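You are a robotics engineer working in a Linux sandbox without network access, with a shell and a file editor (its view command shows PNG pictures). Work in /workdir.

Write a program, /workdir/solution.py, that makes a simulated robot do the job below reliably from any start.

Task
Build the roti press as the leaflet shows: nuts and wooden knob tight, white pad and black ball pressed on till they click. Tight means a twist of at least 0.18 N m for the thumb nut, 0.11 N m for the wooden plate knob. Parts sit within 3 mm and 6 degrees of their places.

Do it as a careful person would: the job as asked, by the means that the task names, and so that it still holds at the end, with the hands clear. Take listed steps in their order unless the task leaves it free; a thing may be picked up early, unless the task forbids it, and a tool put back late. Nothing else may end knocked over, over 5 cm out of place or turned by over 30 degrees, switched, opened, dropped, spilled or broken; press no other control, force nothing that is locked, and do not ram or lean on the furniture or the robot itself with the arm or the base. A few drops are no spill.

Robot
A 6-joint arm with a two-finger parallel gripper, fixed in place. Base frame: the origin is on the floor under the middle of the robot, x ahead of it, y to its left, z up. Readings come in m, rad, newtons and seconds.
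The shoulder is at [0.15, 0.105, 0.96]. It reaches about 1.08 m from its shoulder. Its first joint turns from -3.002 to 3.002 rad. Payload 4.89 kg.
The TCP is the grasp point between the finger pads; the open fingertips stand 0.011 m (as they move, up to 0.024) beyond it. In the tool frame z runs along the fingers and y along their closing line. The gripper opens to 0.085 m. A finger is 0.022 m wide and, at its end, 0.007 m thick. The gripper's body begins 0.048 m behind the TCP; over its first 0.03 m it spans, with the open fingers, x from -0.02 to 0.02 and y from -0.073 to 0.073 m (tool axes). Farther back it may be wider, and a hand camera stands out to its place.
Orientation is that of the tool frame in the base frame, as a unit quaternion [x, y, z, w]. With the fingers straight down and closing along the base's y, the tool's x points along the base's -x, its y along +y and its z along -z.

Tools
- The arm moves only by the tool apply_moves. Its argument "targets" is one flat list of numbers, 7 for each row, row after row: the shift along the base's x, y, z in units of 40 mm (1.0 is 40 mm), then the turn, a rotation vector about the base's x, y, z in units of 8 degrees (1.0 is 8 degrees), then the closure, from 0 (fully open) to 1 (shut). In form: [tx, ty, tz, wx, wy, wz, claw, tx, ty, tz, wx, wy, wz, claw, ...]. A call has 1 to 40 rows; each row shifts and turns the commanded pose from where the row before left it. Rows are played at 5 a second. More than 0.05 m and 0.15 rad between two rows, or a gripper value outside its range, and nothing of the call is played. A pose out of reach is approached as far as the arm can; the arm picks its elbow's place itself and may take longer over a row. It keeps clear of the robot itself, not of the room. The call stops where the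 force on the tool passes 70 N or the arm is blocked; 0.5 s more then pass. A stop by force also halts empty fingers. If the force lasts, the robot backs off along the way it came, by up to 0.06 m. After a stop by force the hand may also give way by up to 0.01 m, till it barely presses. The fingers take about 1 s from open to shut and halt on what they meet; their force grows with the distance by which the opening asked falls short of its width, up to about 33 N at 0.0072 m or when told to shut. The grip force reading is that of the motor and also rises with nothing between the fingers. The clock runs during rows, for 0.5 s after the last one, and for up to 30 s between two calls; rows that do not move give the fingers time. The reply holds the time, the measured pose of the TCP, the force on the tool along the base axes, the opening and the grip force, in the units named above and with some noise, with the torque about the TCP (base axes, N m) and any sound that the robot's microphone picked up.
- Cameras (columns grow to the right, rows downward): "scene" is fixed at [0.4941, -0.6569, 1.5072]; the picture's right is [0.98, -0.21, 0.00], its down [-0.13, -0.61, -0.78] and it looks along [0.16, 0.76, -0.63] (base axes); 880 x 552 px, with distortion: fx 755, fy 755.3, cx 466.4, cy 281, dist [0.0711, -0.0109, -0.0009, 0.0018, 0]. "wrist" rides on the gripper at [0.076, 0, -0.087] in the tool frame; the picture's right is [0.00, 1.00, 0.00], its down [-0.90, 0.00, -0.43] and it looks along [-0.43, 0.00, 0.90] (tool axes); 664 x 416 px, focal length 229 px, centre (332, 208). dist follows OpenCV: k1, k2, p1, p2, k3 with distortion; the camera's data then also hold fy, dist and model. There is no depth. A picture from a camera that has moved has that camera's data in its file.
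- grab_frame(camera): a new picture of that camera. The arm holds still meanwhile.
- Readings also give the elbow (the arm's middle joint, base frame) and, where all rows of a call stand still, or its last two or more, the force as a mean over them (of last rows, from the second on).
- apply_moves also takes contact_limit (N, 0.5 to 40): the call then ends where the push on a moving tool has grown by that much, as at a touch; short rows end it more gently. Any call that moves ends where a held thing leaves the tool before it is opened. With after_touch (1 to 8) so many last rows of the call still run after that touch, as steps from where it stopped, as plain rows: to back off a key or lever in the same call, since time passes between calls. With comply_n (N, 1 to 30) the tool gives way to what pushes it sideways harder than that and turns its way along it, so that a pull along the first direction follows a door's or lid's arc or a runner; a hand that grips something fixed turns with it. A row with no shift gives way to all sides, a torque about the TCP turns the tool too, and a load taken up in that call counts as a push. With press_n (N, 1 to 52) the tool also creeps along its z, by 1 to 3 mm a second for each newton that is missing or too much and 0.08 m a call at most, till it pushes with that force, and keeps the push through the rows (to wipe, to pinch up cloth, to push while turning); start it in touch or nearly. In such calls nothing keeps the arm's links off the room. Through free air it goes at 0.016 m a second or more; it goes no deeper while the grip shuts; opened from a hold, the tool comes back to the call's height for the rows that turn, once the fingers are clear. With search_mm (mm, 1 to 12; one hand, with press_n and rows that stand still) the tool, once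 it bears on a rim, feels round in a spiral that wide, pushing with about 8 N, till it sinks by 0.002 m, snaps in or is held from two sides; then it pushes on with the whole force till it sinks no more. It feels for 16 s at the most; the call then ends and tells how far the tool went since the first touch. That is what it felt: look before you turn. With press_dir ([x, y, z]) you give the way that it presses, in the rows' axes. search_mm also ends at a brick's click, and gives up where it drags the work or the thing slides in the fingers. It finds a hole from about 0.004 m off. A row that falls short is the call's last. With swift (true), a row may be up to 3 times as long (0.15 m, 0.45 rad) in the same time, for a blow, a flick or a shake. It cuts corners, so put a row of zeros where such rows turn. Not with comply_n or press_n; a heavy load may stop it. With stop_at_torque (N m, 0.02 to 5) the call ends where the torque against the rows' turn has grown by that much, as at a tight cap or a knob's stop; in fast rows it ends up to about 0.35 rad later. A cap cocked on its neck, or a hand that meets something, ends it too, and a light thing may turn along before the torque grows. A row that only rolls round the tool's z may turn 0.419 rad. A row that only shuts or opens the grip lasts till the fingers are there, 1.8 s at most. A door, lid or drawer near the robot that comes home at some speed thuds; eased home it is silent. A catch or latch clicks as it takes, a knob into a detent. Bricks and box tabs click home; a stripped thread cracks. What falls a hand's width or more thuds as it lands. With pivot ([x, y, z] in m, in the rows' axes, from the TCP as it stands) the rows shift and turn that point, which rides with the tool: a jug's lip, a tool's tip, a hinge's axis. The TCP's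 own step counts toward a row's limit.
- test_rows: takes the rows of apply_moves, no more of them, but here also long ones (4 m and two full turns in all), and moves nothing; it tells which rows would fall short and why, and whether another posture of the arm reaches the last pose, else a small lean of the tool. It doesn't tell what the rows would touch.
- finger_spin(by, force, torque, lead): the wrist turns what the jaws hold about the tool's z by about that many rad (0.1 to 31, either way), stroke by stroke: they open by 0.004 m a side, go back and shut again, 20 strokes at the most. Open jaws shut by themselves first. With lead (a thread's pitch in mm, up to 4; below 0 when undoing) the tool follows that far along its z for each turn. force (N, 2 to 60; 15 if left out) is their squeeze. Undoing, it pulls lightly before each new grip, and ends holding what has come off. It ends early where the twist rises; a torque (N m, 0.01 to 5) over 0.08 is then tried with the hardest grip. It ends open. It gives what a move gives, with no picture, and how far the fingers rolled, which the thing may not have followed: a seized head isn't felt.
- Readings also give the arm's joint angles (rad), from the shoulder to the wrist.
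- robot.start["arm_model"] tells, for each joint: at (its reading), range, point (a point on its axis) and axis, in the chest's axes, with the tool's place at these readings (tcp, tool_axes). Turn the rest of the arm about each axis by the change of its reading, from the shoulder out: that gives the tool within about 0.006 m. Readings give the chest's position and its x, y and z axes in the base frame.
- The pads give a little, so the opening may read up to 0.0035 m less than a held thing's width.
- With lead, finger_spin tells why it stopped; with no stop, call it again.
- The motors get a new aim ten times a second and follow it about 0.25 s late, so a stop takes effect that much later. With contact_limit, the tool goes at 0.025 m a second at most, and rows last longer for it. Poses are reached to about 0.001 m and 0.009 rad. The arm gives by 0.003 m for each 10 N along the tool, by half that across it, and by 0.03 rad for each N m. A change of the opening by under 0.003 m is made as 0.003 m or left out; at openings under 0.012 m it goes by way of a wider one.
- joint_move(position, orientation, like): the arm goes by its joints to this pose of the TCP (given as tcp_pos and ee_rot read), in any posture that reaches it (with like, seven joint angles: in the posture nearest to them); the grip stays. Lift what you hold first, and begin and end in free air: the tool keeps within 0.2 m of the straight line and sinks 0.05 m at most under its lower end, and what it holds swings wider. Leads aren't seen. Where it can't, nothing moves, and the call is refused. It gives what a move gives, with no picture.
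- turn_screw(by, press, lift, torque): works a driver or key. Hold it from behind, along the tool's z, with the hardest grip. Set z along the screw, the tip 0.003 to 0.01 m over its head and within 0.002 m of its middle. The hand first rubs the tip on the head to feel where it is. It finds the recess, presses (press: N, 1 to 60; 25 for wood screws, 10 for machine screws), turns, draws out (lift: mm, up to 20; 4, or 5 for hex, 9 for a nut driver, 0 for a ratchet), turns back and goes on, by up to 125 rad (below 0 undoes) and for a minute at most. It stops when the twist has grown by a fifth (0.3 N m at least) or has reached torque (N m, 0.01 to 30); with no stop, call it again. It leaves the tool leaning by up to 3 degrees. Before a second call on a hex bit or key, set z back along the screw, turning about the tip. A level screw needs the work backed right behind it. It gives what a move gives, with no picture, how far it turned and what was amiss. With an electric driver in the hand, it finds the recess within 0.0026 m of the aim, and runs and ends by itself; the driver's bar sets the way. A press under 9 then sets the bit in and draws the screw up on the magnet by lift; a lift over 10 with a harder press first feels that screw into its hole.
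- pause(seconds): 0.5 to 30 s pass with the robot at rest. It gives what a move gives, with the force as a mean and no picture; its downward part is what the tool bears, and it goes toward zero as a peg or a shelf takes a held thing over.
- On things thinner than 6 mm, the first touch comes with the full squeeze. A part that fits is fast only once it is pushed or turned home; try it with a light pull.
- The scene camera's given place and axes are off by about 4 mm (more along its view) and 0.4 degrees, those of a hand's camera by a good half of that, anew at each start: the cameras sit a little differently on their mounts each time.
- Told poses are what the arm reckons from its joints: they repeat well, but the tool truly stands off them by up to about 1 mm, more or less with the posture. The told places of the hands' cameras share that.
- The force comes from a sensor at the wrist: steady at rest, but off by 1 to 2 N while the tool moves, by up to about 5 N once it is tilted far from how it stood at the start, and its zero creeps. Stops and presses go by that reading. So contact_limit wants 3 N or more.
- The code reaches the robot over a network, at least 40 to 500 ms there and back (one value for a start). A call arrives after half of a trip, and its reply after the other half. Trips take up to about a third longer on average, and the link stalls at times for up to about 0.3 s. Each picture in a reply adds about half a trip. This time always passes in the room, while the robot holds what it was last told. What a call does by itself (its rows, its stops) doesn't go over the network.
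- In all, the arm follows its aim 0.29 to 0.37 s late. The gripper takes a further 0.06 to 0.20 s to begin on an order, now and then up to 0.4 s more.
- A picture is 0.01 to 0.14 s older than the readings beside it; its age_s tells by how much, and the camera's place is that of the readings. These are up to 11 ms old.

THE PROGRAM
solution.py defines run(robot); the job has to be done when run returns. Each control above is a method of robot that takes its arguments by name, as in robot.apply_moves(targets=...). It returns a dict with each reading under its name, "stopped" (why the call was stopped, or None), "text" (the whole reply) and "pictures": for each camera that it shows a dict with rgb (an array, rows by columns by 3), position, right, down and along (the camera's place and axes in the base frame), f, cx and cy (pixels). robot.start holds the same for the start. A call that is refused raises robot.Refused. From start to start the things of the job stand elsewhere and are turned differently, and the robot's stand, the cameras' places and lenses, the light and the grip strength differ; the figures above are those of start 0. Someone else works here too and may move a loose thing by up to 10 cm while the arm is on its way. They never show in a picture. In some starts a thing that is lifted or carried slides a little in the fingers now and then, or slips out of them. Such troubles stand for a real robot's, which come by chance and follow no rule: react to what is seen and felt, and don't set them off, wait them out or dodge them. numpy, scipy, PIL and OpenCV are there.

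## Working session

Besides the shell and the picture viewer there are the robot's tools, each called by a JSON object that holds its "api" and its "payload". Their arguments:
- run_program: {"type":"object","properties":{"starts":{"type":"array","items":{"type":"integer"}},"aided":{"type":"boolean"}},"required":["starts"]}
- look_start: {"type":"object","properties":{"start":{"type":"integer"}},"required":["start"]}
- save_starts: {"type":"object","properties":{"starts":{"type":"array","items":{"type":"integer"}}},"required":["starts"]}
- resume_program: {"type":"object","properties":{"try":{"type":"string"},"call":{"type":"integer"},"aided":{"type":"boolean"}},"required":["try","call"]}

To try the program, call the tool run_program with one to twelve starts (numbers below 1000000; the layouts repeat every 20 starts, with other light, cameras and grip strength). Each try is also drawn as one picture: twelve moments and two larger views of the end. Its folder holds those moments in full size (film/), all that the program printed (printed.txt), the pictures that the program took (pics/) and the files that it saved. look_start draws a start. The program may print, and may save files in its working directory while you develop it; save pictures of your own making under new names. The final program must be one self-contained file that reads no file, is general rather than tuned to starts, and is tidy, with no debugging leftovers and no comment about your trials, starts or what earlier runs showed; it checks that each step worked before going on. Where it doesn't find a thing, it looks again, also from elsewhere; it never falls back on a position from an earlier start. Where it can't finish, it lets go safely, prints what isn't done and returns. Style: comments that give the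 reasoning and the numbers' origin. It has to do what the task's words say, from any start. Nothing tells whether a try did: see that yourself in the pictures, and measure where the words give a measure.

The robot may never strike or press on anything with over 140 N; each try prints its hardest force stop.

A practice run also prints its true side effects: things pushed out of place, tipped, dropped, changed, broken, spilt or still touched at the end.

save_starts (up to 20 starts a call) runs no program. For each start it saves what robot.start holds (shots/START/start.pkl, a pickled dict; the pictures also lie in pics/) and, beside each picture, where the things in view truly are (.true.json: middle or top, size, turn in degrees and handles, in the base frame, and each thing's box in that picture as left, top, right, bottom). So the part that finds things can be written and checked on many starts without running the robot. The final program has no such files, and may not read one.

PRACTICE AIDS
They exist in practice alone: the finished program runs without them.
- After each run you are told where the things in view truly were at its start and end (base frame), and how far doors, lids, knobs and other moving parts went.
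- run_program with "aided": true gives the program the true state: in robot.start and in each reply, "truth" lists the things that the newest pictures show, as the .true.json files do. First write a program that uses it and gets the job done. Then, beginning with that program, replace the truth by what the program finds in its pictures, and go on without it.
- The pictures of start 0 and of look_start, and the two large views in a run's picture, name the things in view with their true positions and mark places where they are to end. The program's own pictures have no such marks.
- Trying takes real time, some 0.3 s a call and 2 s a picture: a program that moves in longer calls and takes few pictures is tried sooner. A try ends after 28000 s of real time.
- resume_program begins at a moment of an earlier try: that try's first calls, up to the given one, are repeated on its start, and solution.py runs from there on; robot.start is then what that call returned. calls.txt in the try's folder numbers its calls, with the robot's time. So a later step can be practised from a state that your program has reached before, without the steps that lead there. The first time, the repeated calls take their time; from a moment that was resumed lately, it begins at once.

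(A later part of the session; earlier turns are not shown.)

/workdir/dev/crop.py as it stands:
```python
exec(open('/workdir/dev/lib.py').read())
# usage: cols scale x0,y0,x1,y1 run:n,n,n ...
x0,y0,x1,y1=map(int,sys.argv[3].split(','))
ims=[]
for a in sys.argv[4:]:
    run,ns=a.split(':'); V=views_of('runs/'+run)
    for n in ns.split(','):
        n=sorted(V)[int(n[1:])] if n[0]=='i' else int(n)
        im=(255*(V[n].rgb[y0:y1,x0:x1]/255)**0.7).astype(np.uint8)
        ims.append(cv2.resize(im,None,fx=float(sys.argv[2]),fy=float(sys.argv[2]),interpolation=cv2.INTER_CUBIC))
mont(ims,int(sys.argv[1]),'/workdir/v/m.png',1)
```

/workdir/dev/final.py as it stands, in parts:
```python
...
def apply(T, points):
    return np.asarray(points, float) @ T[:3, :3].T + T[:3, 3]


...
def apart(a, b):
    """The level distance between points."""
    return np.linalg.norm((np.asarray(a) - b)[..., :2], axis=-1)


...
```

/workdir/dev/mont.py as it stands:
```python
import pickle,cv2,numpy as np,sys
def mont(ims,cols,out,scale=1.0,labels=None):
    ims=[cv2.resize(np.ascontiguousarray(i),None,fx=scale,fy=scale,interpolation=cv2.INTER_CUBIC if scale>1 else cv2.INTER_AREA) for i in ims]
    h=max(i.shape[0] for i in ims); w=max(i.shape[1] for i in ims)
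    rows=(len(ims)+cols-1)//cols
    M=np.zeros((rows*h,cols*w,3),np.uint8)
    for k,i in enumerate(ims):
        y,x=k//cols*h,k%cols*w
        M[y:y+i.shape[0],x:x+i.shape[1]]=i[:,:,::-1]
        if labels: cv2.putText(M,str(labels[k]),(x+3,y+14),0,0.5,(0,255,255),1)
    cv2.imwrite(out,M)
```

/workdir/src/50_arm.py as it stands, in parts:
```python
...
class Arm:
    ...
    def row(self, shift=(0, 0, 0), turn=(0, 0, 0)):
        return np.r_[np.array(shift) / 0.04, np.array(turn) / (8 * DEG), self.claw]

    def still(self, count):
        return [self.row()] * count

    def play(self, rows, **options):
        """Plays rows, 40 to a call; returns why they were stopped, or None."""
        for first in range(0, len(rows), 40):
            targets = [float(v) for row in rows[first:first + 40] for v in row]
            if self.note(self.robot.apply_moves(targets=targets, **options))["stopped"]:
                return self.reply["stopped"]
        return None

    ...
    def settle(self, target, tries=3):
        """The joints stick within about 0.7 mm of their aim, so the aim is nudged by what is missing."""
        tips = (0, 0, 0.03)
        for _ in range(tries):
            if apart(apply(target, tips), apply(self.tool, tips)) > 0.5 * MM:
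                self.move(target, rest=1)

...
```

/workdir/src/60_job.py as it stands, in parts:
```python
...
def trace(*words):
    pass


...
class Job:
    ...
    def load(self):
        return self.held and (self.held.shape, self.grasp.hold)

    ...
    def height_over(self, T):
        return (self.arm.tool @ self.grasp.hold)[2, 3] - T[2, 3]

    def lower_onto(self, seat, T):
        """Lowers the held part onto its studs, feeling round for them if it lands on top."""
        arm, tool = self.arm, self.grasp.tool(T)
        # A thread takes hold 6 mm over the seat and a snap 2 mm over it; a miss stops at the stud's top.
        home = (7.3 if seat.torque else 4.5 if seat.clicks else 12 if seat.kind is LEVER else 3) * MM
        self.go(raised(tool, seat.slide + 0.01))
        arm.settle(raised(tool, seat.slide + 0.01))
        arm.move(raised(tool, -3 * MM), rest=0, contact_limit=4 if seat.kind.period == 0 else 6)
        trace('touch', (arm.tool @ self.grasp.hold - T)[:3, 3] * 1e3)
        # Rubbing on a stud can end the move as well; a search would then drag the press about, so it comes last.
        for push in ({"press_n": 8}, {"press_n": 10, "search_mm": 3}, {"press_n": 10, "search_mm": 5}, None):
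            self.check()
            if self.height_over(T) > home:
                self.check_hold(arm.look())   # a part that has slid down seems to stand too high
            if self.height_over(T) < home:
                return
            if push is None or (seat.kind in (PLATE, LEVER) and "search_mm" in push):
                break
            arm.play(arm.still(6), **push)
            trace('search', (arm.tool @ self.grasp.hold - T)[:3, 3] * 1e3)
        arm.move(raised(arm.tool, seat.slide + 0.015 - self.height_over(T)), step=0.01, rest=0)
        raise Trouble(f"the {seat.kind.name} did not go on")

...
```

{"api": "run_program", "payload": {"starts": [21,22,28,29,33,36], "aided": true}}

```text
start 21: the program ran to its end; ended at 1037 s after 464 calls; force stops 0; side effects: none; picture: runs/016_start21/film.png
truly, at the start (base frame, m): roti press base middle [0.496, 0.226, 0.792], turned 35.0 degrees; upper press plate middle [0.205, 0.445, 0.757], turned -147.0 degrees; press lever middle [0.301, 0.389, 0.757], turned 33.0 degrees; low bearing block middle [0.701, 0.076, 0.754], turned -35.0 degrees; bearing cap middle [0.665, 0.001, 0.75], turned 35.0 degrees; low bearing block middle [0.924, 0.232, 0.75], turned -134.0 degrees; bearing cap middle [0.683, -0.074, 0.75], turned -44.0 degrees; tall bearing block middle [0.872, 0.104, 0.764], turned 50.0 degrees; bearing cap middle [0.515, 0.013, 0.746], turned 114.0 degrees; tall bearing block middle [0.813, 0.041, 0.768], turned -118.0 degrees; bearing cap middle [0.727, -0.03, 0.75], turned -48.0 degrees; thumb nut middle [0.738, -0.129, 0.751], turned 135.0 degrees; thumb nut middle [0.782, -0.085, 0.751], turned 135.0 degrees; thumb nut middle [0.843, -0.051, 0.751], turned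 -127.0 degrees; thumb nut middle [0.744, 0.027, 0.751], turned -86.0 degrees; pressure pad middle [0.584, -0.062, 0.754], turned 135.0 degrees
truly, at the end (base frame, m): roti press base middle [0.496, 0.226, 0.792], turned 35.0 degrees; upper press plate middle [0.478, 0.214, 0.797], turned 36.0 degrees; press lever middle [0.488, 0.222, 0.826], turned 35.0 degrees; low bearing block middle [0.376, 0.203, 0.782], turned 36.0 degrees; bearing cap middle [0.435, 0.122, 0.799], turned 36.0 degrees; low bearing block middle [0.434, 0.123, 0.782], turned 35.0 degrees; bearing cap middle [0.556, 0.331, 0.827], turned -145.0 degrees; tall bearing block middle [0.614, 0.249, 0.796], turned 35.0 degrees; bearing cap middle [0.377, 0.204, 0.799], turned 36.0 degrees; tall bearing block middle [0.556, 0.331, 0.796], turned -144.0 degrees; bearing cap middle [0.614, 0.249, 0.827], turned -145.0 degrees; thumb nut middle [0.422, 0.113, 0.813], turned 120.0 degrees; thumb nut middle [0.569, 0.34, 0.841], turned 146.0 degrees; thumb nut middle [0.627, 0.258, 0.841], turned -84.0 degrees; thumb nut middle [0.364, 0.194, 0.813], turned -97.0 degrees; pressure pad middle [0.495, 0.226, 0.802], turned 171.0 degrees
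real 2453 cpu 34 sim 1037 calls 464

start 22: the program ran to its end; ended at 1013 s after 483 calls; force stops 0; side effects: none; picture: runs/016_start22/film.png
truly, at the start (base frame, m): roti press base middle [0.51, 0.147, 0.792], turned 60.0 degrees; upper press plate middle [0.266, 0.373, 0.757], turned -138.0 degrees; press lever middle [0.37, 0.333, 0.757], turned 42.0 degrees; low bearing block middle [0.74, 0.035, 0.754], turned 27.0 degrees; bearing cap middle [0.689, -0.017, 0.75], turned 30.0 degrees; low bearing block middle [0.806, -0.021, 0.754], turned -46.0 degrees; bearing cap middle [0.718, -0.109, 0.75], turned -44.0 degrees; tall bearing block middle [0.916, 0.108, 0.764], turned -113.0 degrees; bearing cap middle [0.588, -0.013, 0.746], turned 134.0 degrees; tall bearing block middle [0.873, 0.006, 0.768], turned -141.0 degrees; bearing cap middle [0.762, -0.065, 0.75], turned -48.0 degrees; thumb nut middle [0.774, -0.164, 0.751], turned 135.0 degrees; thumb nut middle [0.817, -0.12, 0.751], turned 135.0 degrees; thumb nut middle [0.914, -0.057, 0.751], turned 131.0 degrees; thumb nut middle [0.97, 0.013, 0.747], turned -90.0 degrees; pressure pad middle [0.619, -0.098, 0.754], turned 135.0 degrees
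truly, at the end (base frame, m): roti press base middle [0.51, 0.147, 0.792], turned 60.0 degrees; upper press plate middle [0.499, 0.129, 0.797], turned 60.0 degrees; press lever middle [0.505, 0.14, 0.826], turned 60.0 degrees; low bearing block middle [0.411, 0.077, 0.782], turned 60.0 degrees; bearing cap middle [0.411, 0.078, 0.799], turned 60.0 degrees; low bearing block middle [0.497, 0.027, 0.782], turned -120.0 degrees; bearing cap middle [0.498, 0.027, 0.799], turned -120.0 degrees; tall bearing block middle [0.609, 0.217, 0.796], turned -120.0 degrees; bearing cap middle [0.609, 0.217, 0.827], turned -120.0 degrees; tall bearing block middle [0.521, 0.267, 0.796], turned -120.0 degrees; bearing cap middle [0.522, 0.268, 0.827], turned -120.0 degrees; thumb nut middle [0.403, 0.064, 0.813], turned 141.0 degrees; thumb nut middle [0.489, 0.013, 0.813], turned 111.0 degrees; thumb nut middle [0.53, 0.281, 0.841], turned 166.0 degrees; thumb nut middle [0.617, 0.231, 0.841], turned -116.0 degrees; pressure pad middle [0.51, 0.147, 0.802], turned 165.0 degrees
trying again: the wooden knob has been moved
real 2267 cpu 35 sim 1013 calls 483

start 28: the program ran to its end; ended at 1151 s after 483 calls; force stops 0; side effects: none; picture: runs/016_start28/film.png
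truly, at the start (base frame, m): roti press base middle [0.636, 0.187, 0.792], turned 151.0 degrees; upper press plate middle [0.301, 0.39, 0.757], turned -133.0 degrees; press lever middle [0.408, 0.357, 0.757], turned 47.0 degrees; low bearing block middle [0.822, 0.034, 0.754], turned -48.0 degrees; bearing cap middle [0.734, -0.054, 0.75], turned -42.0 degrees; low bearing block middle [0.877, -0.021, 0.754], turned -46.0 degrees; bearing cap middle [0.789, -0.109, 0.75], turned -44.0 degrees; tall bearing block middle [1.023, 0.155, 0.764], turned 77.0 degrees; bearing cap middle [0.776, 0.018, 0.75], turned -71.0 degrees; tall bearing block middle [0.921, 0.005, 0.768], turned -20.0 degrees; bearing cap middle [0.833, -0.065, 0.75], turned -48.0 degrees; thumb nut middle [0.844, -0.164, 0.751], turned 135.0 degrees; thumb nut middle [0.888, -0.12, 0.751], turned 135.0 degrees; thumb nut middle [0.932, -0.076, 0.751], turned 135.0 degrees; thumb nut middle [0.966, -0.045, 0.751], turned -42.0 degrees; pressure pad middle [0.69, -0.098, 0.754], turned 135.0 degrees
truly, at the end (base frame, m): roti press base middle [0.636, 0.187, 0.792], turned 151.0 degrees; upper press plate middle [0.656, 0.176, 0.797], turned 151.0 degrees; press lever middle [0.644, 0.182, 0.826], turned 151.0 degrees; low bearing block middle [0.709, 0.089, 0.782], turned -28.0 degrees; bearing cap middle [0.709, 0.09, 0.799], turned -29.0 degrees; low bearing block middle [0.757, 0.177, 0.782], turned -28.0 degrees; bearing cap middle [0.757, 0.178, 0.799], turned -29.0 degrees; tall bearing block middle [0.565, 0.283, 0.796], turned -29.0 degrees; bearing cap middle [0.565, 0.284, 0.827], turned -29.0 degrees; thumb nut middle [0.723, 0.082, 0.813], turned 52.0 degrees; thumb nut middle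 [0.771, 0.17, 0.813], turned 110.0 degrees; thumb nut middle [0.55, 0.291, 0.841], turned -39.0 degrees; pressure pad middle [0.637, 0.187, 0.802], turned 107.0 degrees; wooden plate knob middle [0.661, 0.231, 0.807], turned 146.0 degrees; lever ball middle [0.743, 0.127, 0.846], turned 106.0 degrees; leaflet middle [0.782, 0.416, 0.873], turned -39.0 degrees
real 2455 cpu 37 sim 1151 calls 483

start 29: the program ran to its end; ended at 1079 s after 457 calls; force stops 0; side effects: none; picture: runs/016_start29/film.png
truly, at the start (base frame, m): roti press base middle [0.414, 0.246, 0.792], turned 147.0 degrees; upper press plate middle [0.16, 0.553, 0.757], turned -137.0 degrees; press lever middle [0.264, 0.513, 0.757], turned 43.0 degrees; low bearing block middle [0.68, 0.175, 0.754], turned -48.0 degrees; bearing cap middle [0.575, 0.103, 0.75], turned 46.0 degrees; low bearing block middle [0.75, 0.112, 0.754], turned -65.0 degrees; bearing cap middle [0.648, 0.033, 0.75], turned -44.0 degrees; tall bearing block middle [0.899, 0.248, 0.764], turned 156.0 degrees; bearing cap middle [0.636, 0.132, 0.75], turned -46.0 degrees; tall bearing block middle [0.851, 0.204, 0.764], turned -73.0 degrees; bearing cap middle [0.692, 0.076, 0.75], turned -48.0 degrees; thumb nut middle [0.703, -0.023, 0.751], turned 135.0 degrees; thumb nut middle [0.747, 0.021, 0.751], turned 135.0 degrees; thumb nut middle [0.802, 0.055, 0.751], turned 82.0 degrees; thumb nut middle [0.834, 0.109, 0.751], turned 135.0 degrees; pressure pad middle [0.549, 0.044, 0.754], turned 135.0 degrees
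truly, at the end (base frame, m): roti press base middle [0.414, 0.246, 0.792], turned 147.0 degrees; upper press plate middle [0.432, 0.235, 0.797], turned 147.0 degrees; press lever middle [0.421, 0.241, 0.826], turned 147.0 degrees; low bearing block middle [0.479, 0.145, 0.782], turned -33.0 degrees; bearing cap middle [0.479, 0.144, 0.799], turned 147.0 degrees; low bearing block middle [0.533, 0.229, 0.782], turned -33.0 degrees; bearing cap middle [0.533, 0.229, 0.799], turned -32.0 degrees; tall bearing block middle [0.349, 0.348, 0.796], turned 147.0 degrees; bearing cap middle [0.295, 0.264, 0.827], turned -33.0 degrees; tall bearing block middle [0.295, 0.264, 0.796], turned -33.0 degrees; bearing cap middle [0.349, 0.348, 0.827], turned -33.0 degrees; thumb nut middle [0.492, 0.136, 0.813], turned 138.0 degrees; thumb nut middle [0.547, 0.219, 0.813], turned 148.0 degrees; thumb nut middle [0.281, 0.273, 0.841], turned 114.0 degrees; thumb nut middle [0.335, 0.357, 0.841], turned 107.0 degrees; pressure pad middle [0.414, 0.247, 0.802], turned 102.0 degrees
real 2414 cpu 32 sim 1079 calls 457

start 33: the program ran to its end; ended at 1102 s after 467 calls; force stops 0; side effects: none; picture: runs/016_start33/film.png
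truly, at the start (base frame, m): roti press base middle [0.505, 0.282, 0.792], turned -141.0 degrees; upper press plate middle [0.249, 0.448, 0.757], turned -137.0 degrees; press lever middle [0.354, 0.41, 0.757], turned 43.0 degrees; low bearing block middle [0.751, 0.094, 0.754], turned -46.0 degrees; bearing cap middle [0.666, 0.003, 0.75], turned -40.0 degrees; low bearing block middle [0.808, 0.04, 0.754], turned -44.0 degrees; bearing cap middle [0.722, -0.05, 0.75], turned -42.0 degrees; tall bearing block middle [0.747, 0.226, 0.764], turned 23.0 degrees; bearing cap middle [0.706, 0.058, 0.75], turned 137.0 degrees; tall bearing block middle [0.962, 0.115, 0.764], turned 34.0 degrees; bearing cap middle [0.765, -0.005, 0.75], turned -46.0 degrees; thumb nut middle [0.779, -0.104, 0.751], turned 137.0 degrees; thumb nut middle [0.822, -0.059, 0.751], turned 137.0 degrees; thumb nut middle [0.843, -0.001, 0.751], turned -137.0 degrees; thumb nut middle [0.902, 0.017, 0.751], turned -158.0 degrees; pressure pad middle [0.623, -0.042, 0.754], turned 137.0 degrees
truly, at the end (base frame, m): roti press base middle [0.505, 0.283, 0.792], turned -141.0 degrees; upper press plate middle [0.521, 0.296, 0.797], turned -141.0 degrees; press lever middle [0.512, 0.288, 0.826], turned -141.0 degrees; low bearing block middle [0.622, 0.312, 0.782], turned 39.0 degrees; bearing cap middle [0.623, 0.312, 0.799], turned -142.0 degrees; low bearing block middle [0.558, 0.39, 0.782], turned 39.0 degrees; bearing cap middle [0.559, 0.39, 0.799], turned -141.0 degrees; tall bearing block middle [0.45, 0.175, 0.796], turned 39.0 degrees; bearing cap middle [0.387, 0.253, 0.827], turned 38.0 degrees; tall bearing block middle [0.387, 0.254, 0.796], turned 39.0 degrees; bearing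 cap middle [0.45, 0.175, 0.827], turned -141.0 degrees; thumb nut middle [0.634, 0.322, 0.813], turned 92.0 degrees; thumb nut middle [0.572, 0.4, 0.813], turned 153.0 degrees; thumb nut middle [0.375, 0.243, 0.841], turned 170.0 degrees; pressure pad middle [0.504, 0.283, 0.802], turned 178.0 degrees; wooden plate knob middle [0.473, 0.322, 0.807], turned 144.0 degrees
trying again: the thumb nut is no longer where it was
real 2473 cpu 37 sim 1102 calls 467

start 36: the program ran to its end; ended at 1248 s after 497 calls; force stops 0; side effects: none; picture: runs/016_start36/film.png
truly, at the start (base frame, m): roti press base middle [0.551, 0.296, 0.792], turned 61.0 degrees; upper press plate middle [0.247, 0.513, 0.757], turned -128.0 degrees; press lever middle [0.357, 0.49, 0.757], turned 52.0 degrees; low bearing block middle [0.751, 0.175, 0.754], turned -48.0 degrees; bearing cap middle [0.67, 0.103, 0.75], turned 146.0 degrees; low bearing block middle [0.806, 0.12, 0.754], turned -46.0 degrees; bearing cap middle [0.718, 0.033, 0.75], turned -44.0 degrees; tall bearing block middle [1.005, 0.265, 0.764], turned -50.0 degrees; bearing cap middle [0.707, 0.132, 0.75], turned -46.0 degrees; tall bearing block middle [0.848, 0.299, 0.764], turned -169.0 degrees; bearing cap middle [0.762, 0.076, 0.75], turned -48.0 degrees; thumb nut middle [0.774, -0.023, 0.751], turned 135.0 degrees; thumb nut middle [0.817, 0.021, 0.751], turned 135.0 degrees; thumb nut middle [0.918, 0.096, 0.751], turned -157.0 degrees; thumb nut middle [1.007, 0.145, 0.747], turned 20.0 degrees; pressure pad middle [0.619, 0.044, 0.754], turned 135.0 degrees
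truly, at the end (base frame, m): roti press base middle [0.55, 0.297, 0.792], turned 61.0 degrees; upper press plate middle [0.541, 0.277, 0.797], turned 61.0 degrees; press lever middle [0.546, 0.289, 0.826], turned 61.0 degrees; low bearing block middle [0.453, 0.224, 0.782], turned 61.0 degrees; bearing cap middle [0.647, 0.368, 0.827], turned 60.0 degrees; low bearing block middle [0.542, 0.176, 0.782], turned 61.0 degrees; bearing cap middle [0.454, 0.225, 0.799], turned -119.0 degrees; tall bearing block middle [0.647, 0.369, 0.796], turned 61.0 degrees; bearing cap middle [0.541, 0.176, 0.799], turned -119.0 degrees; tall bearing block middle [0.559, 0.417, 0.796], turned 62.0 degrees; bearing cap middle [0.56, 0.417, 0.827], turned -119.0 degrees; thumb nut middle [0.446, 0.21, 0.813], turned 131.0 degrees; thumb nut middle [0.568, 0.431, 0.841], turned -95.0 degrees; thumb nut middle [0.655, 0.383, 0.841], turned 60.0 degrees; pressure pad middle [0.552, 0.296, 0.802], turned -164.0 degrees; wooden plate knob middle [0.595, 0.272, 0.807], turned 176.0 degrees
real 2665 cpu 41 sim 1247 calls 497
```

```bash
cd /workdir && cat > dev/anom.py <<'E'
# prints only what is unusual in the traces
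import sys,re,numpy as np
def vec(l,k=0): return np.array(re.findall(r'\[([^\]]*)\]',l)[k].replace('|','').replace('t','').split(),float)
for run in sys.argv[1:]:
    print(run); step=''; mins={}
    for l in open(run+'/trace.txt'):
        if l.startswith('#'):
            m=re.search(r'(heard.*|stopped: (?!contact|torque).*)',l)
            if m and 'snap' not in m.group(1) and 'touch' not in m.group(1): print('   ',step,l.split()[0],m.group(1)[:100])
            continue
        w=l.split(); l=l.strip()
        if not w: continue
        if w[0]=='===': step=' '.join(w[2:]); continue
        bad=w[0] in('TROUBLE','search','stock','Traceback','File','lost','topple') or 'again' in w or 'Error' in l
        try:
            if w[0] in('overhead','both'):
                q=float(re.search(r't[\d.]+\] ([\d.]+)',l).group(1)); bad=q<0.6
                if w[0]=='both': bad|=abs(float(w[w.index('floor')+1]))>1.8
            if w[:2]==['in','hand']: bad=(abs(vec(l)[2])>1.2 and 'lever' not in step) or float(w[-3])<0.5
            if w[0]=='carrier': bad=float(w[-1])<0.65 or (np.abs(vec(l)[:2]).max()>2.2)
            if w[0]=='local': bad=float(w[-1])<0.55 or np.abs(vec(l)).max()>0.5
            if w[0]=='placed': bad=float(w[-1])<0.6 or np.abs(vec(l)).max()>2
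            if w[0]=='rolled': bad=np.abs(vec(l)).max()>4
            if w[0]=='screwed': bad=float(w[1])>1 or np.abs(vec(l)).max()>1.5
            if w[0]=='pressed': bad=int(w[1])>24
            if w[0]=='touch': z=vec(l)[2]; bad=z>7.3 or z<-2.5 or (z>3 and not any(k in step for k in('nut','knob','ball')))
            if w[0]=='stock': bad=not l.endswith('[]')
        except Exception as e: bad=True
        if bad: print('   ',step,'|',l[:150])
E
python3 dev/anom.py runs/016_*
```

```text
runs/016_start21
    2 upper plate | in hand [-0.02 -0.08  5.86] 0.54 was 0.75
    5 thumb nut | touch [ 0.14 -0.44  8.14]
    5 thumb nut | search [0.43 0.18 7.94]
    5 thumb nut #155 stopped: the twist at the wrist rose to the torque asked for
    5 thumb nut | screwed -0.01 [ 0.57 -0.25 -2.8 ]
    6 thumb nut #200 stopped: the twist at the wrist rose to the torque asked for
    7 wooden knob #244 stopped: the twist at the wrist rose to the torque asked for
    13 cap | in hand [-0.03 -0.03  3.03] 0.92 was 0.91
    13 cap | touch [ 0.13 -0.16 22.66]
    13 cap | search [ 0.41 -0.2   4.22]
    13 cap | search [-0.65 -0.09  0.38]
    14 thumb nut #395 stopped: the twist at the wrist rose to the torque asked for
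    15 thumb nut #437 stopped: the twist at the wrist rose to the torque asked for
    16 black ball | search [ 0.59 -0.05 -0.81]
runs/016_start22
    5 thumb nut #151 stopped: the twist at the wrist rose to the torque asked for
    6 thumb nut #198 stopped: the twist at the wrist rose to the torque asked for
    7 wooden knob | both [674.6 -151.9 743.5 | 0.0 t0.0] 0.27 over floor -0.54 cost 0.02
    7 wooden knob | TROUBLE the wooden knob has been moved
    7 wooden knob #254 stopped: the twist at the wrist rose to the torque asked for
    8 white pad | touch [ 0.11 -0.19  7.55]
    8 white pad | search [0.23 0.03 0.69]
    14 thumb nut #412 stopped: the twist at the wrist rose to the torque asked for
    15 thumb nut | touch [ 0.28  0.57 10.  ]
    15 thumb nut | in hand [-0.    0.02 -1.54] 0.71 was 0.91
    15 thumb nut | search [-0.57  0.21  7.49]
    15 thumb nut | in hand [ 0.01 -0.01  1.95] 0.85 was 0.91
    15 thumb nut #457 stopped: the twist at the wrist rose to the torque asked for
    15 thumb nut | screwed -0.00 [-0.42  0.21 -4.92]
    16 black ball | touch [-0.04  0.16  7.86]
    16 black ball | search [ 0.76 -0.42 -0.57]
runs/016_start28
    5 thumb nut | touch [-0.46  0.48  8.28]
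    5 thumb nut | search [0.5  0.36 7.48]
    5 thumb nut #150 stopped: the twist at the wrist rose to the torque asked for
    6 thumb nut #192 stopped: the twist at the wrist rose to the torque asked for
    7 wooden knob #237 stopped: the twist at the wrist rose to the torque asked for
    8 white pad | touch [-0.25 -0.3   8.18]
    8 white pad | search [ 0.46 -0.19  0.66]
    14 thumb nut | touch [0.3  0.06 8.13]
    14 thumb nut | search [ 0.71 -0.51  4.82]
    14 thumb nut #412 stopped: the twist at the wrist rose to the torque asked for
    14 thumb nut | screwed -0.00 [ 0.61 -0.21 -3.48]
    15 thumb nut #455 stopped: the twist at the wrist rose to the torque asked for
runs/016_start29
    0 low block | in hand [ 0.   -0.    2.51] 0.86 was 0.89
    1 low block | in hand [ 0.   -0.    8.85] 0.89 was 0.93
    5 thumb nut #157 stopped: the twist at the wrist rose to the torque asked for
    6 thumb nut #200 stopped: the twist at the wrist rose to the torque asked for
    7 wooden knob | touch [-0.09  0.39  7.51]
    7 wooden knob | search [0.68 0.57 6.54]
    7 wooden knob #245 stopped: the twist at the wrist rose to the torque asked for
    12 cap | local [ 0.52 -0.45  0.  ] 0.76
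    14 thumb nut #390 stopped: the twist at the wrist rose to the torque asked for
    15 thumb nut #432 stopped: the twist at the wrist rose to the torque asked for
    15 thumb nut | screwed -0.00 [-1.53  0.21 -0.  ]
runs/016_start33
    0 low block | in hand [-0.   -0.01  2.77] 0.87 was 0.82
    5 thumb nut | touch [0.42 0.01 7.79]
    5 thumb nut | search [ 0.36 -0.18  5.4 ]
    5 thumb nut #150 stopped: the twist at the wrist rose to the torque asked for
    5 thumb nut | screwed 0.00 [-0.63 -0.25 -3.61]
    6 thumb nut #192 stopped: the twist at the wrist rose to the torque asked for
    7 wooden knob | touch [-0.37  0.2   7.96]
    7 wooden knob | in hand [-0.03 -0.04  2.65] 0.79 was 0.87
    7 wooden knob #237 stopped: the twist at the wrist rose to the torque asked for
    7 wooden knob | screwed -0.00 [ 0.08 -0.69 -1.83]
    8 white pad | in hand [-0.01  0.02  4.38] 0.70 was 0.83
    8 white pad | touch [-0.05 -0.21  3.23]
    13 cap | touch [-0.19 -0.37  4.4 ]
    14 thumb nut | overhead thumb nut [844.0 -0.3 742.6 | 0.0 t0.0] 0.00 [0. 0. 0.]
    14 thumb nut | TROUBLE the thumb nut is no longer where it was
    14 thumb nut #400 stopped: the twist at the wrist rose to the torque asked for
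    15 thumb nut #442 stopped: the twist at the wrist rose to the torque asked for
runs/016_start36
    0 low block | in hand [-0.01  0.    4.11] 0.87 was 0.83
    0 low block | touch [ 0.25  0.3  44.21]
    0 low block | search [-0.06 -0.18 27.52]
    0 low block | search [-0.91 -0.77  0.72]
    4 cap | touch [-0.57 -0.3  21.59]
    4 cap | search [-0.59 -0.37  5.78]
    4 cap | search [-0.95  0.24  0.03]
    5 thumb nut #159 stopped: the twist at the wrist rose to the torque asked for
    6 thumb nut #201 stopped: the twist at the wrist rose to the torque asked for
    7 wooden knob #243 stopped: the twist at the wrist rose to the torque asked for
    9 tall block | in hand [ 0.02 -0.    5.25] 0.88 was 0.83
    13 cap | touch [-0.07  0.03 24.63]
    13 cap | in hand [0.01 0.   1.84] 0.92 was 0.89
    13 cap | search [ 0.09 -0.12  9.8 ]
    13 cap | search [-0.77 -0.1   0.41]
    14 thumb nut #415 stopped: the twist at the wrist rose to the torque asked for
    15 thumb nut #472 stopped: the twist at the wrist rose to the torque asked for
```

View /workdir/runs/016_start36/film.png

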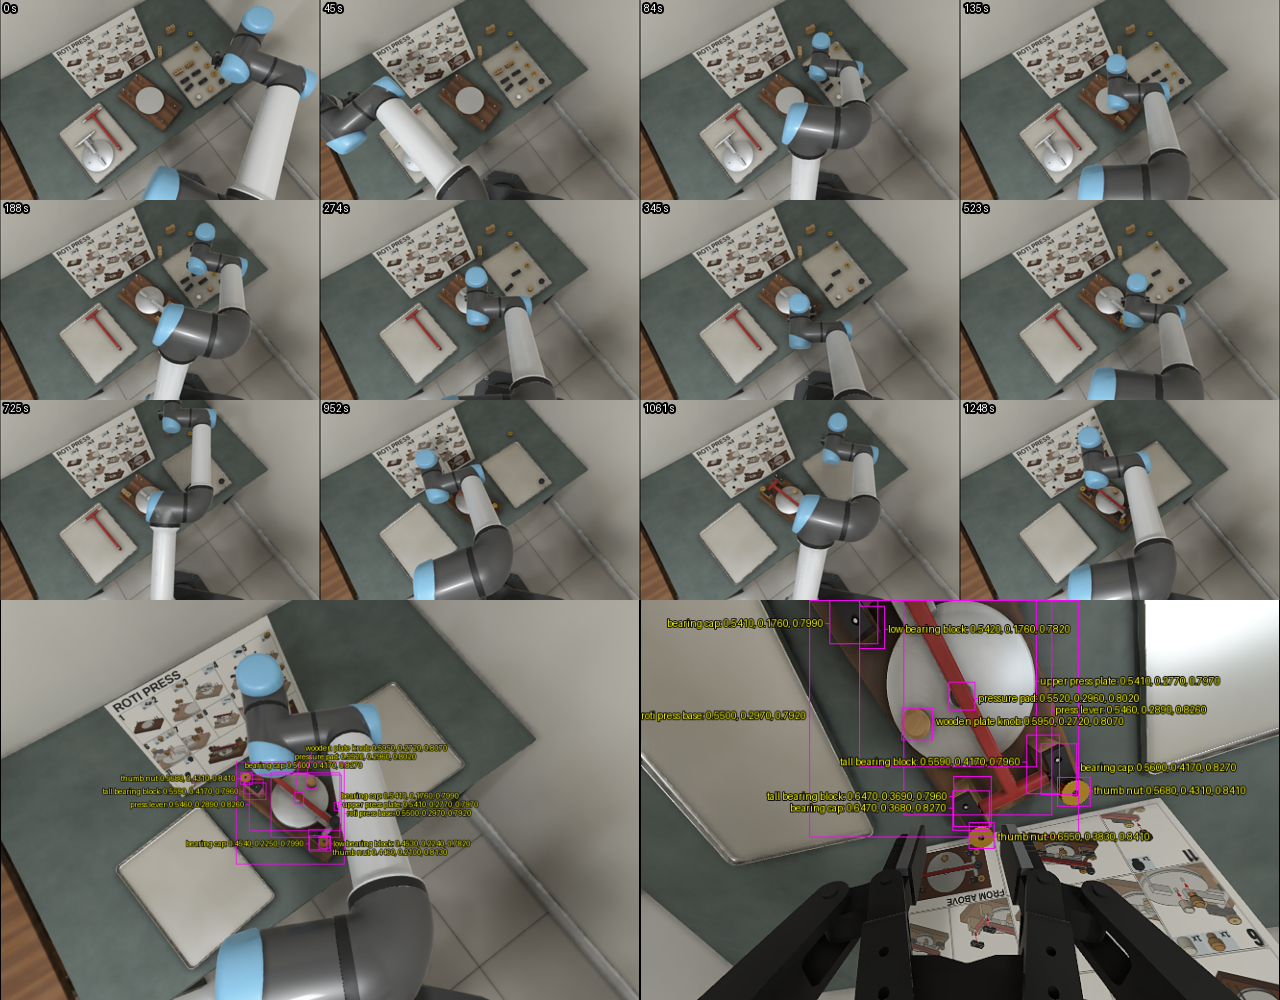

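```bash
cd /workdir && sed -i "s/'touch' not in m.group(1)/'touch' not in m.group(1) and 'rose to the torque' not in m.group(1)/" dev/anom.py && sed -n '/step 15/,/step 16/p' runs/016_start22/trace.txt | sed -n '/carrier/,$p' | sed 's/apply_ //; s/{.d.: //' | cut -c1-210 | awk 'NR<22 || NR>42'; echo; sed -n '/step 5/,/step 6/p' runs/016_start33/trace.txt | sed -n '/carrier/,$p' | sed 's/apply_ //; s/{.d.: //' | cut -c1-250 | awk 'NR<18 || NR>35'
```

```text
    carrier [-0.1 -0.9 0.0 | 0.2 t0.0] 0.89
    local [ 0.08 -0.01  0.  ] 0.93
#425 '6:[-73.61 -18.17 -33.7 ]/[ 0.49 -0.03  0.17]/c1.00'} t872 [616.7 230.5 883.8] F [-0.37 -0.02 -1.08] M [ 0.02  0.   -0.04] w25.3/29
#426 {'contact_limit': 4, 'd': '1:[  0.09  -0.47 -23.6 ]/[ 0.36  0.07 -0.4 ]/c1.00'} t874 [617.  230.6 873.2] F [-0.4 -0.3 -1.3] M [ 0.05 -0.09 -0.03] w25.3/29 stopped in row 1: the force on the tool changed by
    touch [ 0.28  0.57 10.  ]
#427 grab_frame {'camera': 'wrist'}
    in hand [-0.    0.02 -1.54] 0.71 was 0.91
#428 {'press_n': 8, 'd': '6:[0. 0. 0.]/[0. 0. 0.]/c1.00'} t876 [616.2 230.  869.2] F [-2.08 -0.66  5.45] M [ 0.    0.02 -0.03] w25.3/29
    search [-0.57  0.21  7.49]
#429 grab_frame {'camera': 'wrist'}
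    in hand [ 0.01 -0.01  1.95] 0.85 was 0.91
#430 '1:[0. 0. 0.]/[0. 0. 0.]/c0.60'} t878 [616.2 230.1 869.2] F [-0.12 -0.24 -0.34] M [ 0.06 -0.1  -0.03] w34.6/0
#431 '2:[ 0.66 -0.09 -0.54]/[-0.45 -0.06  0.  ]/c0.60'} t879 [617.  229.7 864.9] F [-0.2 -0.2 -0.5] M [ 0.04 -0.05 -0.04] w34.6/0
#432 '9:[ 0.    0.   -0.95]/[  0.16  -1.31 165.2 ]/c0.60'} t881 [617.3 230.1 864.1] F [-0.4  0.1 -0.8] M [ 0.   -0.1  -0.03] w34.6/0
#433 '1:[0. 0. 0.]/[0. 0. 0.]/c0.73'} t882 [617.3 230.  864.2] F [-0.36  0.01 -0.81] M [ 0.03 -0.07 -0.02] w25.9/18
#434 {'stop_at_torque': 0.12, 'd': '15:[0. 0. 0.]/[  -0.67    3.4  -340.25]/c0.73'} t887 [617.2 230.2 863.2] F [-0.4 -0.6 -3.7] M [ 0.06 -0.13 -0.02] w25.9/18
#435 '1:[0. 0. 0.]/[0. 0. 0.]/c0.60'} t889 [617.1 230.4 864.2] F [-0.17 -0.23 -1.68] M [ 0.01 -0.01 -0.03] w33.9/0
#436 '16:[ 0.    0.   -0.95]/[  0.13  -4.81 339.98]/c0.60'} t893 [617.5 230.5 863.5] F [-0.1 -0.2 -0.7] M [ 0.03 -0.03 -0.05] w33.9/0
#437 '1:[0. 0. 0.]/[0. 0. 0.]/c0.73'} t894 [617.5 230.2 863.7] F [-0.02 -0.38 -0.71] M [-0.01 -0.01 -0.04] w25.6/18
#438 {'stop_at_torque': 0.12, 'd': '15:[0. 0. 0.]/[  -2.02    3.41 -340.25]/c0.73'} t899 [617.1 230.2 862.5] F [-0.1 -0.1 -3.7] M [ 0.01 -0.11 -0.02] w25.3/18
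#439 '1:[0. 0. 0.]/[0. 0. 0.]/c0.60'} t901 [617.2 230.4 863.6] F [-0.04 -0.18 -2.  ] M [ 0.05 -0.03 -0.05] w34.6/0
    === step 16 black ball

    carrier [0.1 0.2 0.0 | -0.1 t0.0] 0.89
    local [ 0.04 -0.11  0.  ] 0.98
#119 '6:[-69.6  -30.81 -33.29]/[-0.83 -0.01 -0.11]/c1.00'} t228 [634.9 321.5 855.2] F [-0.12 -0.34 -0.93] M [-0.02 -0.03 -0.01] w26.0/27
#120 {'contact_limit': 4, 'd': '1:[ -0.1    0.09 -22.69]/[ 0.38 -0.23 -0.22]/c1.00'} t230 [635.1 321.5 843.3] F [ 0.   0.1 -0.3] M [-0.02 -0.02  0.  ] w26.0/27 stopped in row 1: the force on the tool changed by as much as was asked; the commanded pos
    touch [0.42 0.01 7.79]
#121 grab_frame {'camera': 'wrist'}
    in hand [0.   0.   0.11] 0.89 was 0.83
#122 {'press_n': 8, 'd': '6:[0. 0. 0.]/[0. 0. 0.]/c1.00'} t232 [634.9 321.4 840.3] F [-2.07 -0.62  5.87] M [-0.01 -0.01 -0.01] w26.0/26
    search [ 0.36 -0.18  5.4 ]
#123 '1:[0. 0. 0.]/[0. 0. 0.]/c0.60'} t234 [635.  321.4 840.3] F [-0.23  0.01 -0.09] M [ 0.01 -0.02 -0.01] w34.0/0
#124 '2:[0.13 0.2  0.39]/[ 0.18  0.27 -0.  ]/c0.60'} t236 [635.1 321.5 837.2] F [-0.3  0.1 -0.2] M [-0.01 -0.05  0.  ] w34.0/0
#125 '8:[ 0.    0.   -0.95]/[  0.58   0.45 164.35]/c0.60'} t238 [635.3 321.5 836.7] F [-0.5  0.  -0.1] M [ 0.   -0.09  0.  ] w34.0/0
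#126 '1:[0. 0. 0.]/[0. 0. 0.]/c0.73'} t239 [635.3 321.4 836.8] F [-0.2  -0.01 -0.23] M [ 0.   -0.02  0.  ] w25.2/17
#127 {'stop_at_torque': 0.12, 'd': '15:[0. 0. 0.]/[   0.04   -0.68 -340.27]/c0.73'} t243 [635.1 321.8 835.8] F [-0.4 -0.5  0. ] M [ 0.08 -0.07  0.03] w25.2/17
#128 '1:[0. 0. 0.]/[0. 0. 0.]/c0.60'} t244 [635.1 321.5 836.8] F [-0.4  -0.29 -0.95] M [ 0.06 -0.05  0.  ] w34.4/0
#129 '16:[ 0.    0.   -0.95]/[  2.14  -0.18 340.12]/c0.60'} t249 [635.1 321.6 835.3] F [-0.4 -0.1 -0.1] M [ 0.01 -0.09  0.  ] w34.4/0
#130 '1:[0. 0. 0.]/[0. 0. 0.]/c0.73'} t250 [635.1 321.5 835.3] F [-0.4  -0.13 -0.09] M [ 0.01 -0.14  0.  ] w25.6/17
#149 '7:[0. 0. 0.]/[  1.1    0.2  154.92]/c0.60'} t307 [635.2 321.4 831.5] F [-0.5 -0.2 -0.7] M [ 0.03 -0.09  0.  ] w34.8/0
#150 finger {'by': 9.0, 'torque': 0.25, 'lead': 1.0} t335 [634.2 321.4 831.3] F [-0.16 -0.19 -0.49] M [ 0.01 -0.02 -0.01] w39.2/0 fingers rolled: 4.765 strokes: 4 stopped: the twist at the wrist rose to the torque asked for
    screwed 0.00 [-0.63 -0.25 -3.61]
#151 '1:[0. 0. 0.]/[0. 0. 0.]/c0.60'} t336 [634.2 321.4 831.3] F [-0.11 -0.17 -0.42] M [ 0.01 -0.04  0.  ] w34.4/0
#152 '5:[ 0.93  0.2  39.39]/[ 0.18 -0.31  9.88]/c0.60'} t338 [635.  321.2 870.7] F [-0.57 -0.31 -0.37] M [ 0.02 -0.06 -0.01] w34.4/0
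    === step 6 thumb nut
```

```bash
cd /workdir && python3 - <<'E'
p='src/50_arm.py'; s=open(p).read()
def rep(a,b):
    global s
    assert s.count(a)==1,(a,s.count(a))
    s=s.replace(a,b)
rep('''            if apart(apply(target, tips), apply(self.tool, tips)) > 0.5 * MM:
''','''            if np.linalg.norm((apply(target, tips) - apply(self.tool, tips)) * (1, 1, 0.5)) > 0.55 * MM:
''')
open(p,'w').write(s)
p='src/60_job.py'; s=open(p).read()
rep('''            arm.play(arm.still(6), **push)
''','''            # Pressing, the tool creeps about 2 mm a row.
            rows = 6 if "search_mm" in push else min(40, 5 + int(self.height_over(T) / (2 * MM)))
            arm.play(arm.still(rows), **push)
''')
open(p,'w').write(s)
E
grep -v '^#' runs/016_start22/trace.txt | sed -n '/step 7/,/gripped/p' | cut -c1-140; grep -B3 'has been moved' runs/016_start22/trace.txt | cut -c1-100; cat dev/exp_jam.py; ls runs/012_start5 runs/012_start5/pics; cut -c1-200 runs/012_start5/trace.txt | tail -32
```

```text
    === step 7 wooden knob
    overhead wooden knob [674.6 -151.9 743.0 | 0.0 t0.0] 0.82 [ 0.19 -0.16  0.  ]
    both [674.6 -151.9 743.5 | 0.0 t0.0] 0.27 over floor -0.54 cost 0.02
    TROUBLE the wooden knob has been moved
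    === step 7 wooden knob
    stock black ball:0.77 missing []
    overhead wooden knob [759.1 -150.0 742.9 | 0.0 t0.0] 0.85 [-0.22  0.28  0.  ]
    both [759.0 -150.1 744.0 | 0.0 t0.0] 0.72 over floor -0.04 cost 0.00
    gripped [0.09 0.88 0.  ] 0.85 hold [-0.07  0.23 39.01] seen [-0.   -0.    0.05] 0.87
#203 apply_ {'d': '5:[-72.41  -0.1  -31.69]/[ 0.34 -0.23  0.11]/c0.53'} t443 [ 674.1 -152.9  809.9] 
#204 grab_frame {'camera': 'wrist'}
    both [674.6 -151.9 743.5 | 0.0 t0.0] 0.27 over floor -0.54 cost 0.02
    TROUBLE the wooden knob has been moved
exec(open('/workdir/dev/lib.py').read())
def run(robot):
    r=Spy(robot); arm=Arm(r); arm.look()
    def tr():
        arm.look()
        for t in r.truth or []:
            if 'tray' in t['name'] or ('cap' in t['name'] and t['centre'][0]<0.72): r.log(t['name'],t['centre'],t['yaw'],t['tilt'])
    yaw=132.7*DEG; along=heading(yaw); C=np.array([0.6871,0.084,0.7462])
    tool=pointing(C+(0.003+finger_reach(0.052))*UP,yaw+np.pi/2)
    arm.aim_fingers(0.064)
    arm.move(raised(tool,0.2),raised(tool,0.025)); tr()
    arm.move(raised(tool,-0.008),rest=0,contact_limit=4)
    arm.move(raised(arm.tool,0.0015),rest=1)
    arm.grip(0,rest=2); tr()
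    start=arm.tool
    tip=apply(start,(0,0,finger_reach(0.052)))-along*0.033
    axis=np.cross(along,UP)
    for a in (10,20,30,40):
        T=shifted(turned(shifted(start,0),axis*a*DEG),0)
        T=pose(tip)@pose(turn=axis*a*DEG)@pose(-tip)@start
        mid=pose(tip)@pose(turn=axis*(a-5)*DEG)@pose(-tip)@start
        arm.move(mid,T,rest=2); tr()
    arm.move(raised(arm.tool,0.012),rest=3); tr()
    arm.move(raised(arm.tool,0.015),rest=3); tr()
runs/012_start5:
calls.txt
film
film.png
meta.json
pics
printed.txt
solution.py
trace.txt

runs/012_start5/pics:
000_scene.json
000_scene.png
000_wrist.json
000_wrist.png
001_wrist.json
001_wrist.png
004_wrist.json
004_wrist.png
009_wrist.json
009_wrist.png
011_wrist.json
011_wrist.png
014_wrist.json
014_wrist.png
016_wrist.json
016_wrist.png
019_wrist.json
019_wrist.png
021_wrist.json
021_wrist.png
023_wrist.json
023_wrist.png
#1 grab_frame {'camera': 'wrist'}
#2 apply_ {'d': '26:[ 357.   -290.39 -303.62]/[  -0.     -0.   -137.41]/c0.25'} t7 [687.8  83.3 794.2] F [ 0.22  0.09 -0.14] M [0.   0.   0.02] w64.5/0
#3 grab_frame {'camera': 'wrist'}
    bearing cap [0.688, 0.083, 0.751] 132.0 0
#4 apply_ {'contact_limit': 4, 'd': '1:[  0.26   0.4  -32.32]/[ 0.21  0.08 -0.01]/c0.25'} t10 [688.1  84.  762.4] F [-0.4  0.2  0.1] M [-0.03 -0.04  0.02] w64.5/0
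#5 apply_ {'d': '2:[0.  0.  1.5]/[0. 0. 0.]/c0.25'} t11 [688.3  84.  763.4] F [-0.2  0.2  0. ] M [-0.03 -0.02  0.  ] w64.5/0
#6 apply_ {'d': '3:[0. 0. 0.]/[0. 0. 0.]/c1.00'} t13 [688.4  84.1 765.1] F [-1.19  0.12  2.97] M [-0.02 -0.05 -0.01] w52.1/29
#7 grab_frame {'camera': 'wrist'}
    bearing cap [0.688, 0.083, 0.751] 132.0 0
#8 apply_ {'d': '5:[ 2.78 -3.01  5.42]/[ 7.35  6.78 -0.  ]/c1.00'} t16 [691.1  80.8 769.2] F [-1.44  1.19  0.32] M [-0.65 -0.6  -0.08] w52.7/30
#9 grab_frame {'camera': 'wrist'}
    bearing cap [0.689, 0.082, 0.752] 132.0 1
#10 apply_ {'d': '5:[ 3.25 -3.36  5.76]/[8.19 7.55 0.13]/c1.00'} t19 [695.6  76.6 781.8] F [-2.7  0.3 11.8] M [ 0.13  0.01 -0.08] w0.0/16 stopped in row 4: the held thing left the tool; the commanded 
#11 grab_frame {'camera': 'wrist'}
    bearing cap [0.676, 0.101, 0.752] 130.0 0
#12 apply_ {'d': '5:[ 3.06 -3.39 -2.93]/[5.92 5.58 0.2 ]/c1.00'} t22 [698.   74.3 780.2] F [-4.6   3.78 14.82] M [ 0.15  0.08 -0.02] w0.0/16
#13 grab_frame {'camera': 'wrist'}
    bearing cap [0.676, 0.101, 0.751] 130.0 1
#14 apply_ {'d': '5:[ 4.58 -5.43  1.33]/[7.15 6.71 0.1 ]/c1.00'} t24 [702.8  67.7 776.3] F [-0.17  0.27  1.  ] M [-0.08 -0.02 -0.07] w0.0/16
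#15 grab_frame {'camera': 'wrist'}
    bearing cap [0.676, 0.101, 0.751] 130.0 2
#16 apply_ {'d': '4:[ 0.  0. 12.]/[0. 0. 0.]/c1.00'} t27 [702.9  68.2 787.9] F [-0.03  0.41  0.74] M [-0.07  0.   -0.05] w0.0/16
#17 grab_frame {'camera': 'wrist'}
    bearing cap [0.676, 0.101, 0.751] 130.0 2
#18 apply_ {'d': '4:[ 0.  0. 15.]/[0. 0. 0.]/c1.00'} t29 [703.   67.8 803.5] F [0.06 0.38 0.97] M [-0.08 -0.01 -0.07] w0.0/16
#19 grab_frame {'camera': 'wrist'}
    bearing cap [0.676, 0.101, 0.751] 130.0 2
```

```bash
cd /workdir && python3 dev/crop.py 2 4 230,120,430,260 012_start5:3,7,15,19; python3 - <<'E'
import pickle
exec(open('/workdir/dev/lib.py').read())
b=pickle.load(open('/workdir/dev/b5.pkl','rb'))
print(type(b))
E
cat dev/mkbench.py; cat dev/t_plan.py
```

```text
<class 'dict'>
exec(open('/workdir/dev/lib.py').read())
RUN={0:'009',1:'009',2:'009',6:'009',3:'011',5:'011',7:'011',8:'011'}
for s in map(int,sys.argv[1:]):
    b,views,M=offline_survey('runs/%s_start%d'%(RUN.get(s,'013'),s))
    d=dict(base=b.base.T,level=b.level,area=b.area,white=b.white,leaf=[t.T for t in b.leaflets],trays=[t.T for t in b.trays],loose=[(p.kind.name,p.T) for p in b.loose])
    pickle.dump(d,open('dev/b%d.pkl'%s,'wb'))
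    out=[]
    for p in b.loose:
        for t in b.trays:
            g=gap_between(p.shape,p.T,t.shape,t.T)
            if g<1*MM and p.kind not in(PLATE,LEVER):
                q=apply(inverse(t.T),apply(p.T,p.shape.points)); 
                e=np.maximum(np.abs(q[:,0])-0.1655,np.abs(q[:,1])-0.130)
                out.append('%s %s gap %.1f edge %.1f..%.1f z%.1f'%(p.kind.name,fmt(p.T),g*1e3,e.min()*1e3,e.max()*1e3,(p.T[2,3]-b.level)*1e3))
    print(s,len(b.loose),'min score %.2f'%min(p.score for p in b.loose),*out,sep='\n     ' if out else ' ',flush=True)
exec(open('/workdir/dev/lib.py').read())
import traceback
def surveyed(s):
    d=pickle.load(open(f'/workdir/dev/b{s}.pkl','rb')); b=Bench(); b.level,b.area,b.white=d['level'],d['area'],d['white']; b.base=Thing(BASE_SHAPE,d['base']); b.leaflets=[Thing(LEAFLET_SHAPE,T) for T in d['leaf']]
    K={k.name:k for k in KINDS}
    b.trays=[Thing(TRAY_SHAPE,T) for T in d['trays']]; b.loose=[Thing(K[k].shape,T,K[k]) for k,T in d['loose']]
    for p in b.loose: p.T[2,3]=b.floor(p.middle)
    return b
class Fake:
    def __init__(s,start): s.start=start; s.T=pose(start['tcp_pos'],Rotation.from_quat(start['ee_rot']).as_rotvec()); s.t=0; s.w=0.085; s.job=None; s.width=0
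    def reply(s,text=''):
        return dict(tcp_pos=s.T[:3,3].copy(),ee_rot=Rotation.from_matrix(s.T[:3,:3]).as_quat(),gripper_width=s.w,stopped=None,text=text,contact_force=[0,0,0],wrist_torque=[0,0,0],**{'joint angles':[s.job.arm.posture(s.T)[1]]})
    def apply_moves(s,targets,**kw):
        for r in np.reshape(targets,(-1,7)):
            s.T=shifted(turned(s.T,r[3:6]*8*DEG),r[:3]*0.04); s.t+=0.2; s.w=max(0.085*(1-r[6]),s.width)
            if s.job.arm.stretch(s.T)>0.004: print('   out of reach',s.job.arm.stretch(s.T))
        s.t+=0.8
        return s.reply('heard: snap' if 'press_n' in kw else '')
    def finger_spin(s,**kw): s.t+=20; return s.reply('rose to the torque')
class FV:
    def __init__(s,T): s.tool=T; s.clear=True
    def outline(s,*a,**k): return np.True_
def refine(views,shape,T,*a,**k): return T,0.9
def scan(views,shape,poses,*a,**k): return 0.9,poses[0]
VERB=0
def trace(*w):
    if w[0] in ('set down','TROUBLE') or VERB: print('  ',*[fmt(x) if isinstance(x,np.ndarray) and x.shape==(4,4) else x for x in w])
for s in map(int,sys.argv[1:]):
    r=Fake(pickle.load(open(f'/workdir/shots/{s}/start.pkl','rb'))); j=Job(r); r.job=j; j.bench=j.plan.bench=surveyed(s)
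    j.arm.look=lambda:FV(j.arm.tool); j.bench.judge=lambda v,k,T,*a:(T,0.9); j.survey=lambda:0
    j.look_again=lambda at:0; j.rolled=lambda *a:(np.eye(4),0)
    pk=j.pick
    def pick(part,choose):
        g=choose(); r.width=g.width; T=g.onto(part.T)
        print('   %s lean %.0f q6 %.0f w%.0f/%.0f'%(part.kind.name,np.degrees(np.pi-tilt_of(T)),np.degrees(j.arm.posture(T)[1]),g.width*1e3,g.opening*1e3),end=';') if g.cost>0.9 else 0
        return pk(part,choose)
    j.pick=pick
    t=time.time()
    try: j.build()
    except Exception: traceback.print_exc()
    print('\nstart',s,'done',j.done,'sim',round(r.t),'cpu',round(time.time()-t))
```

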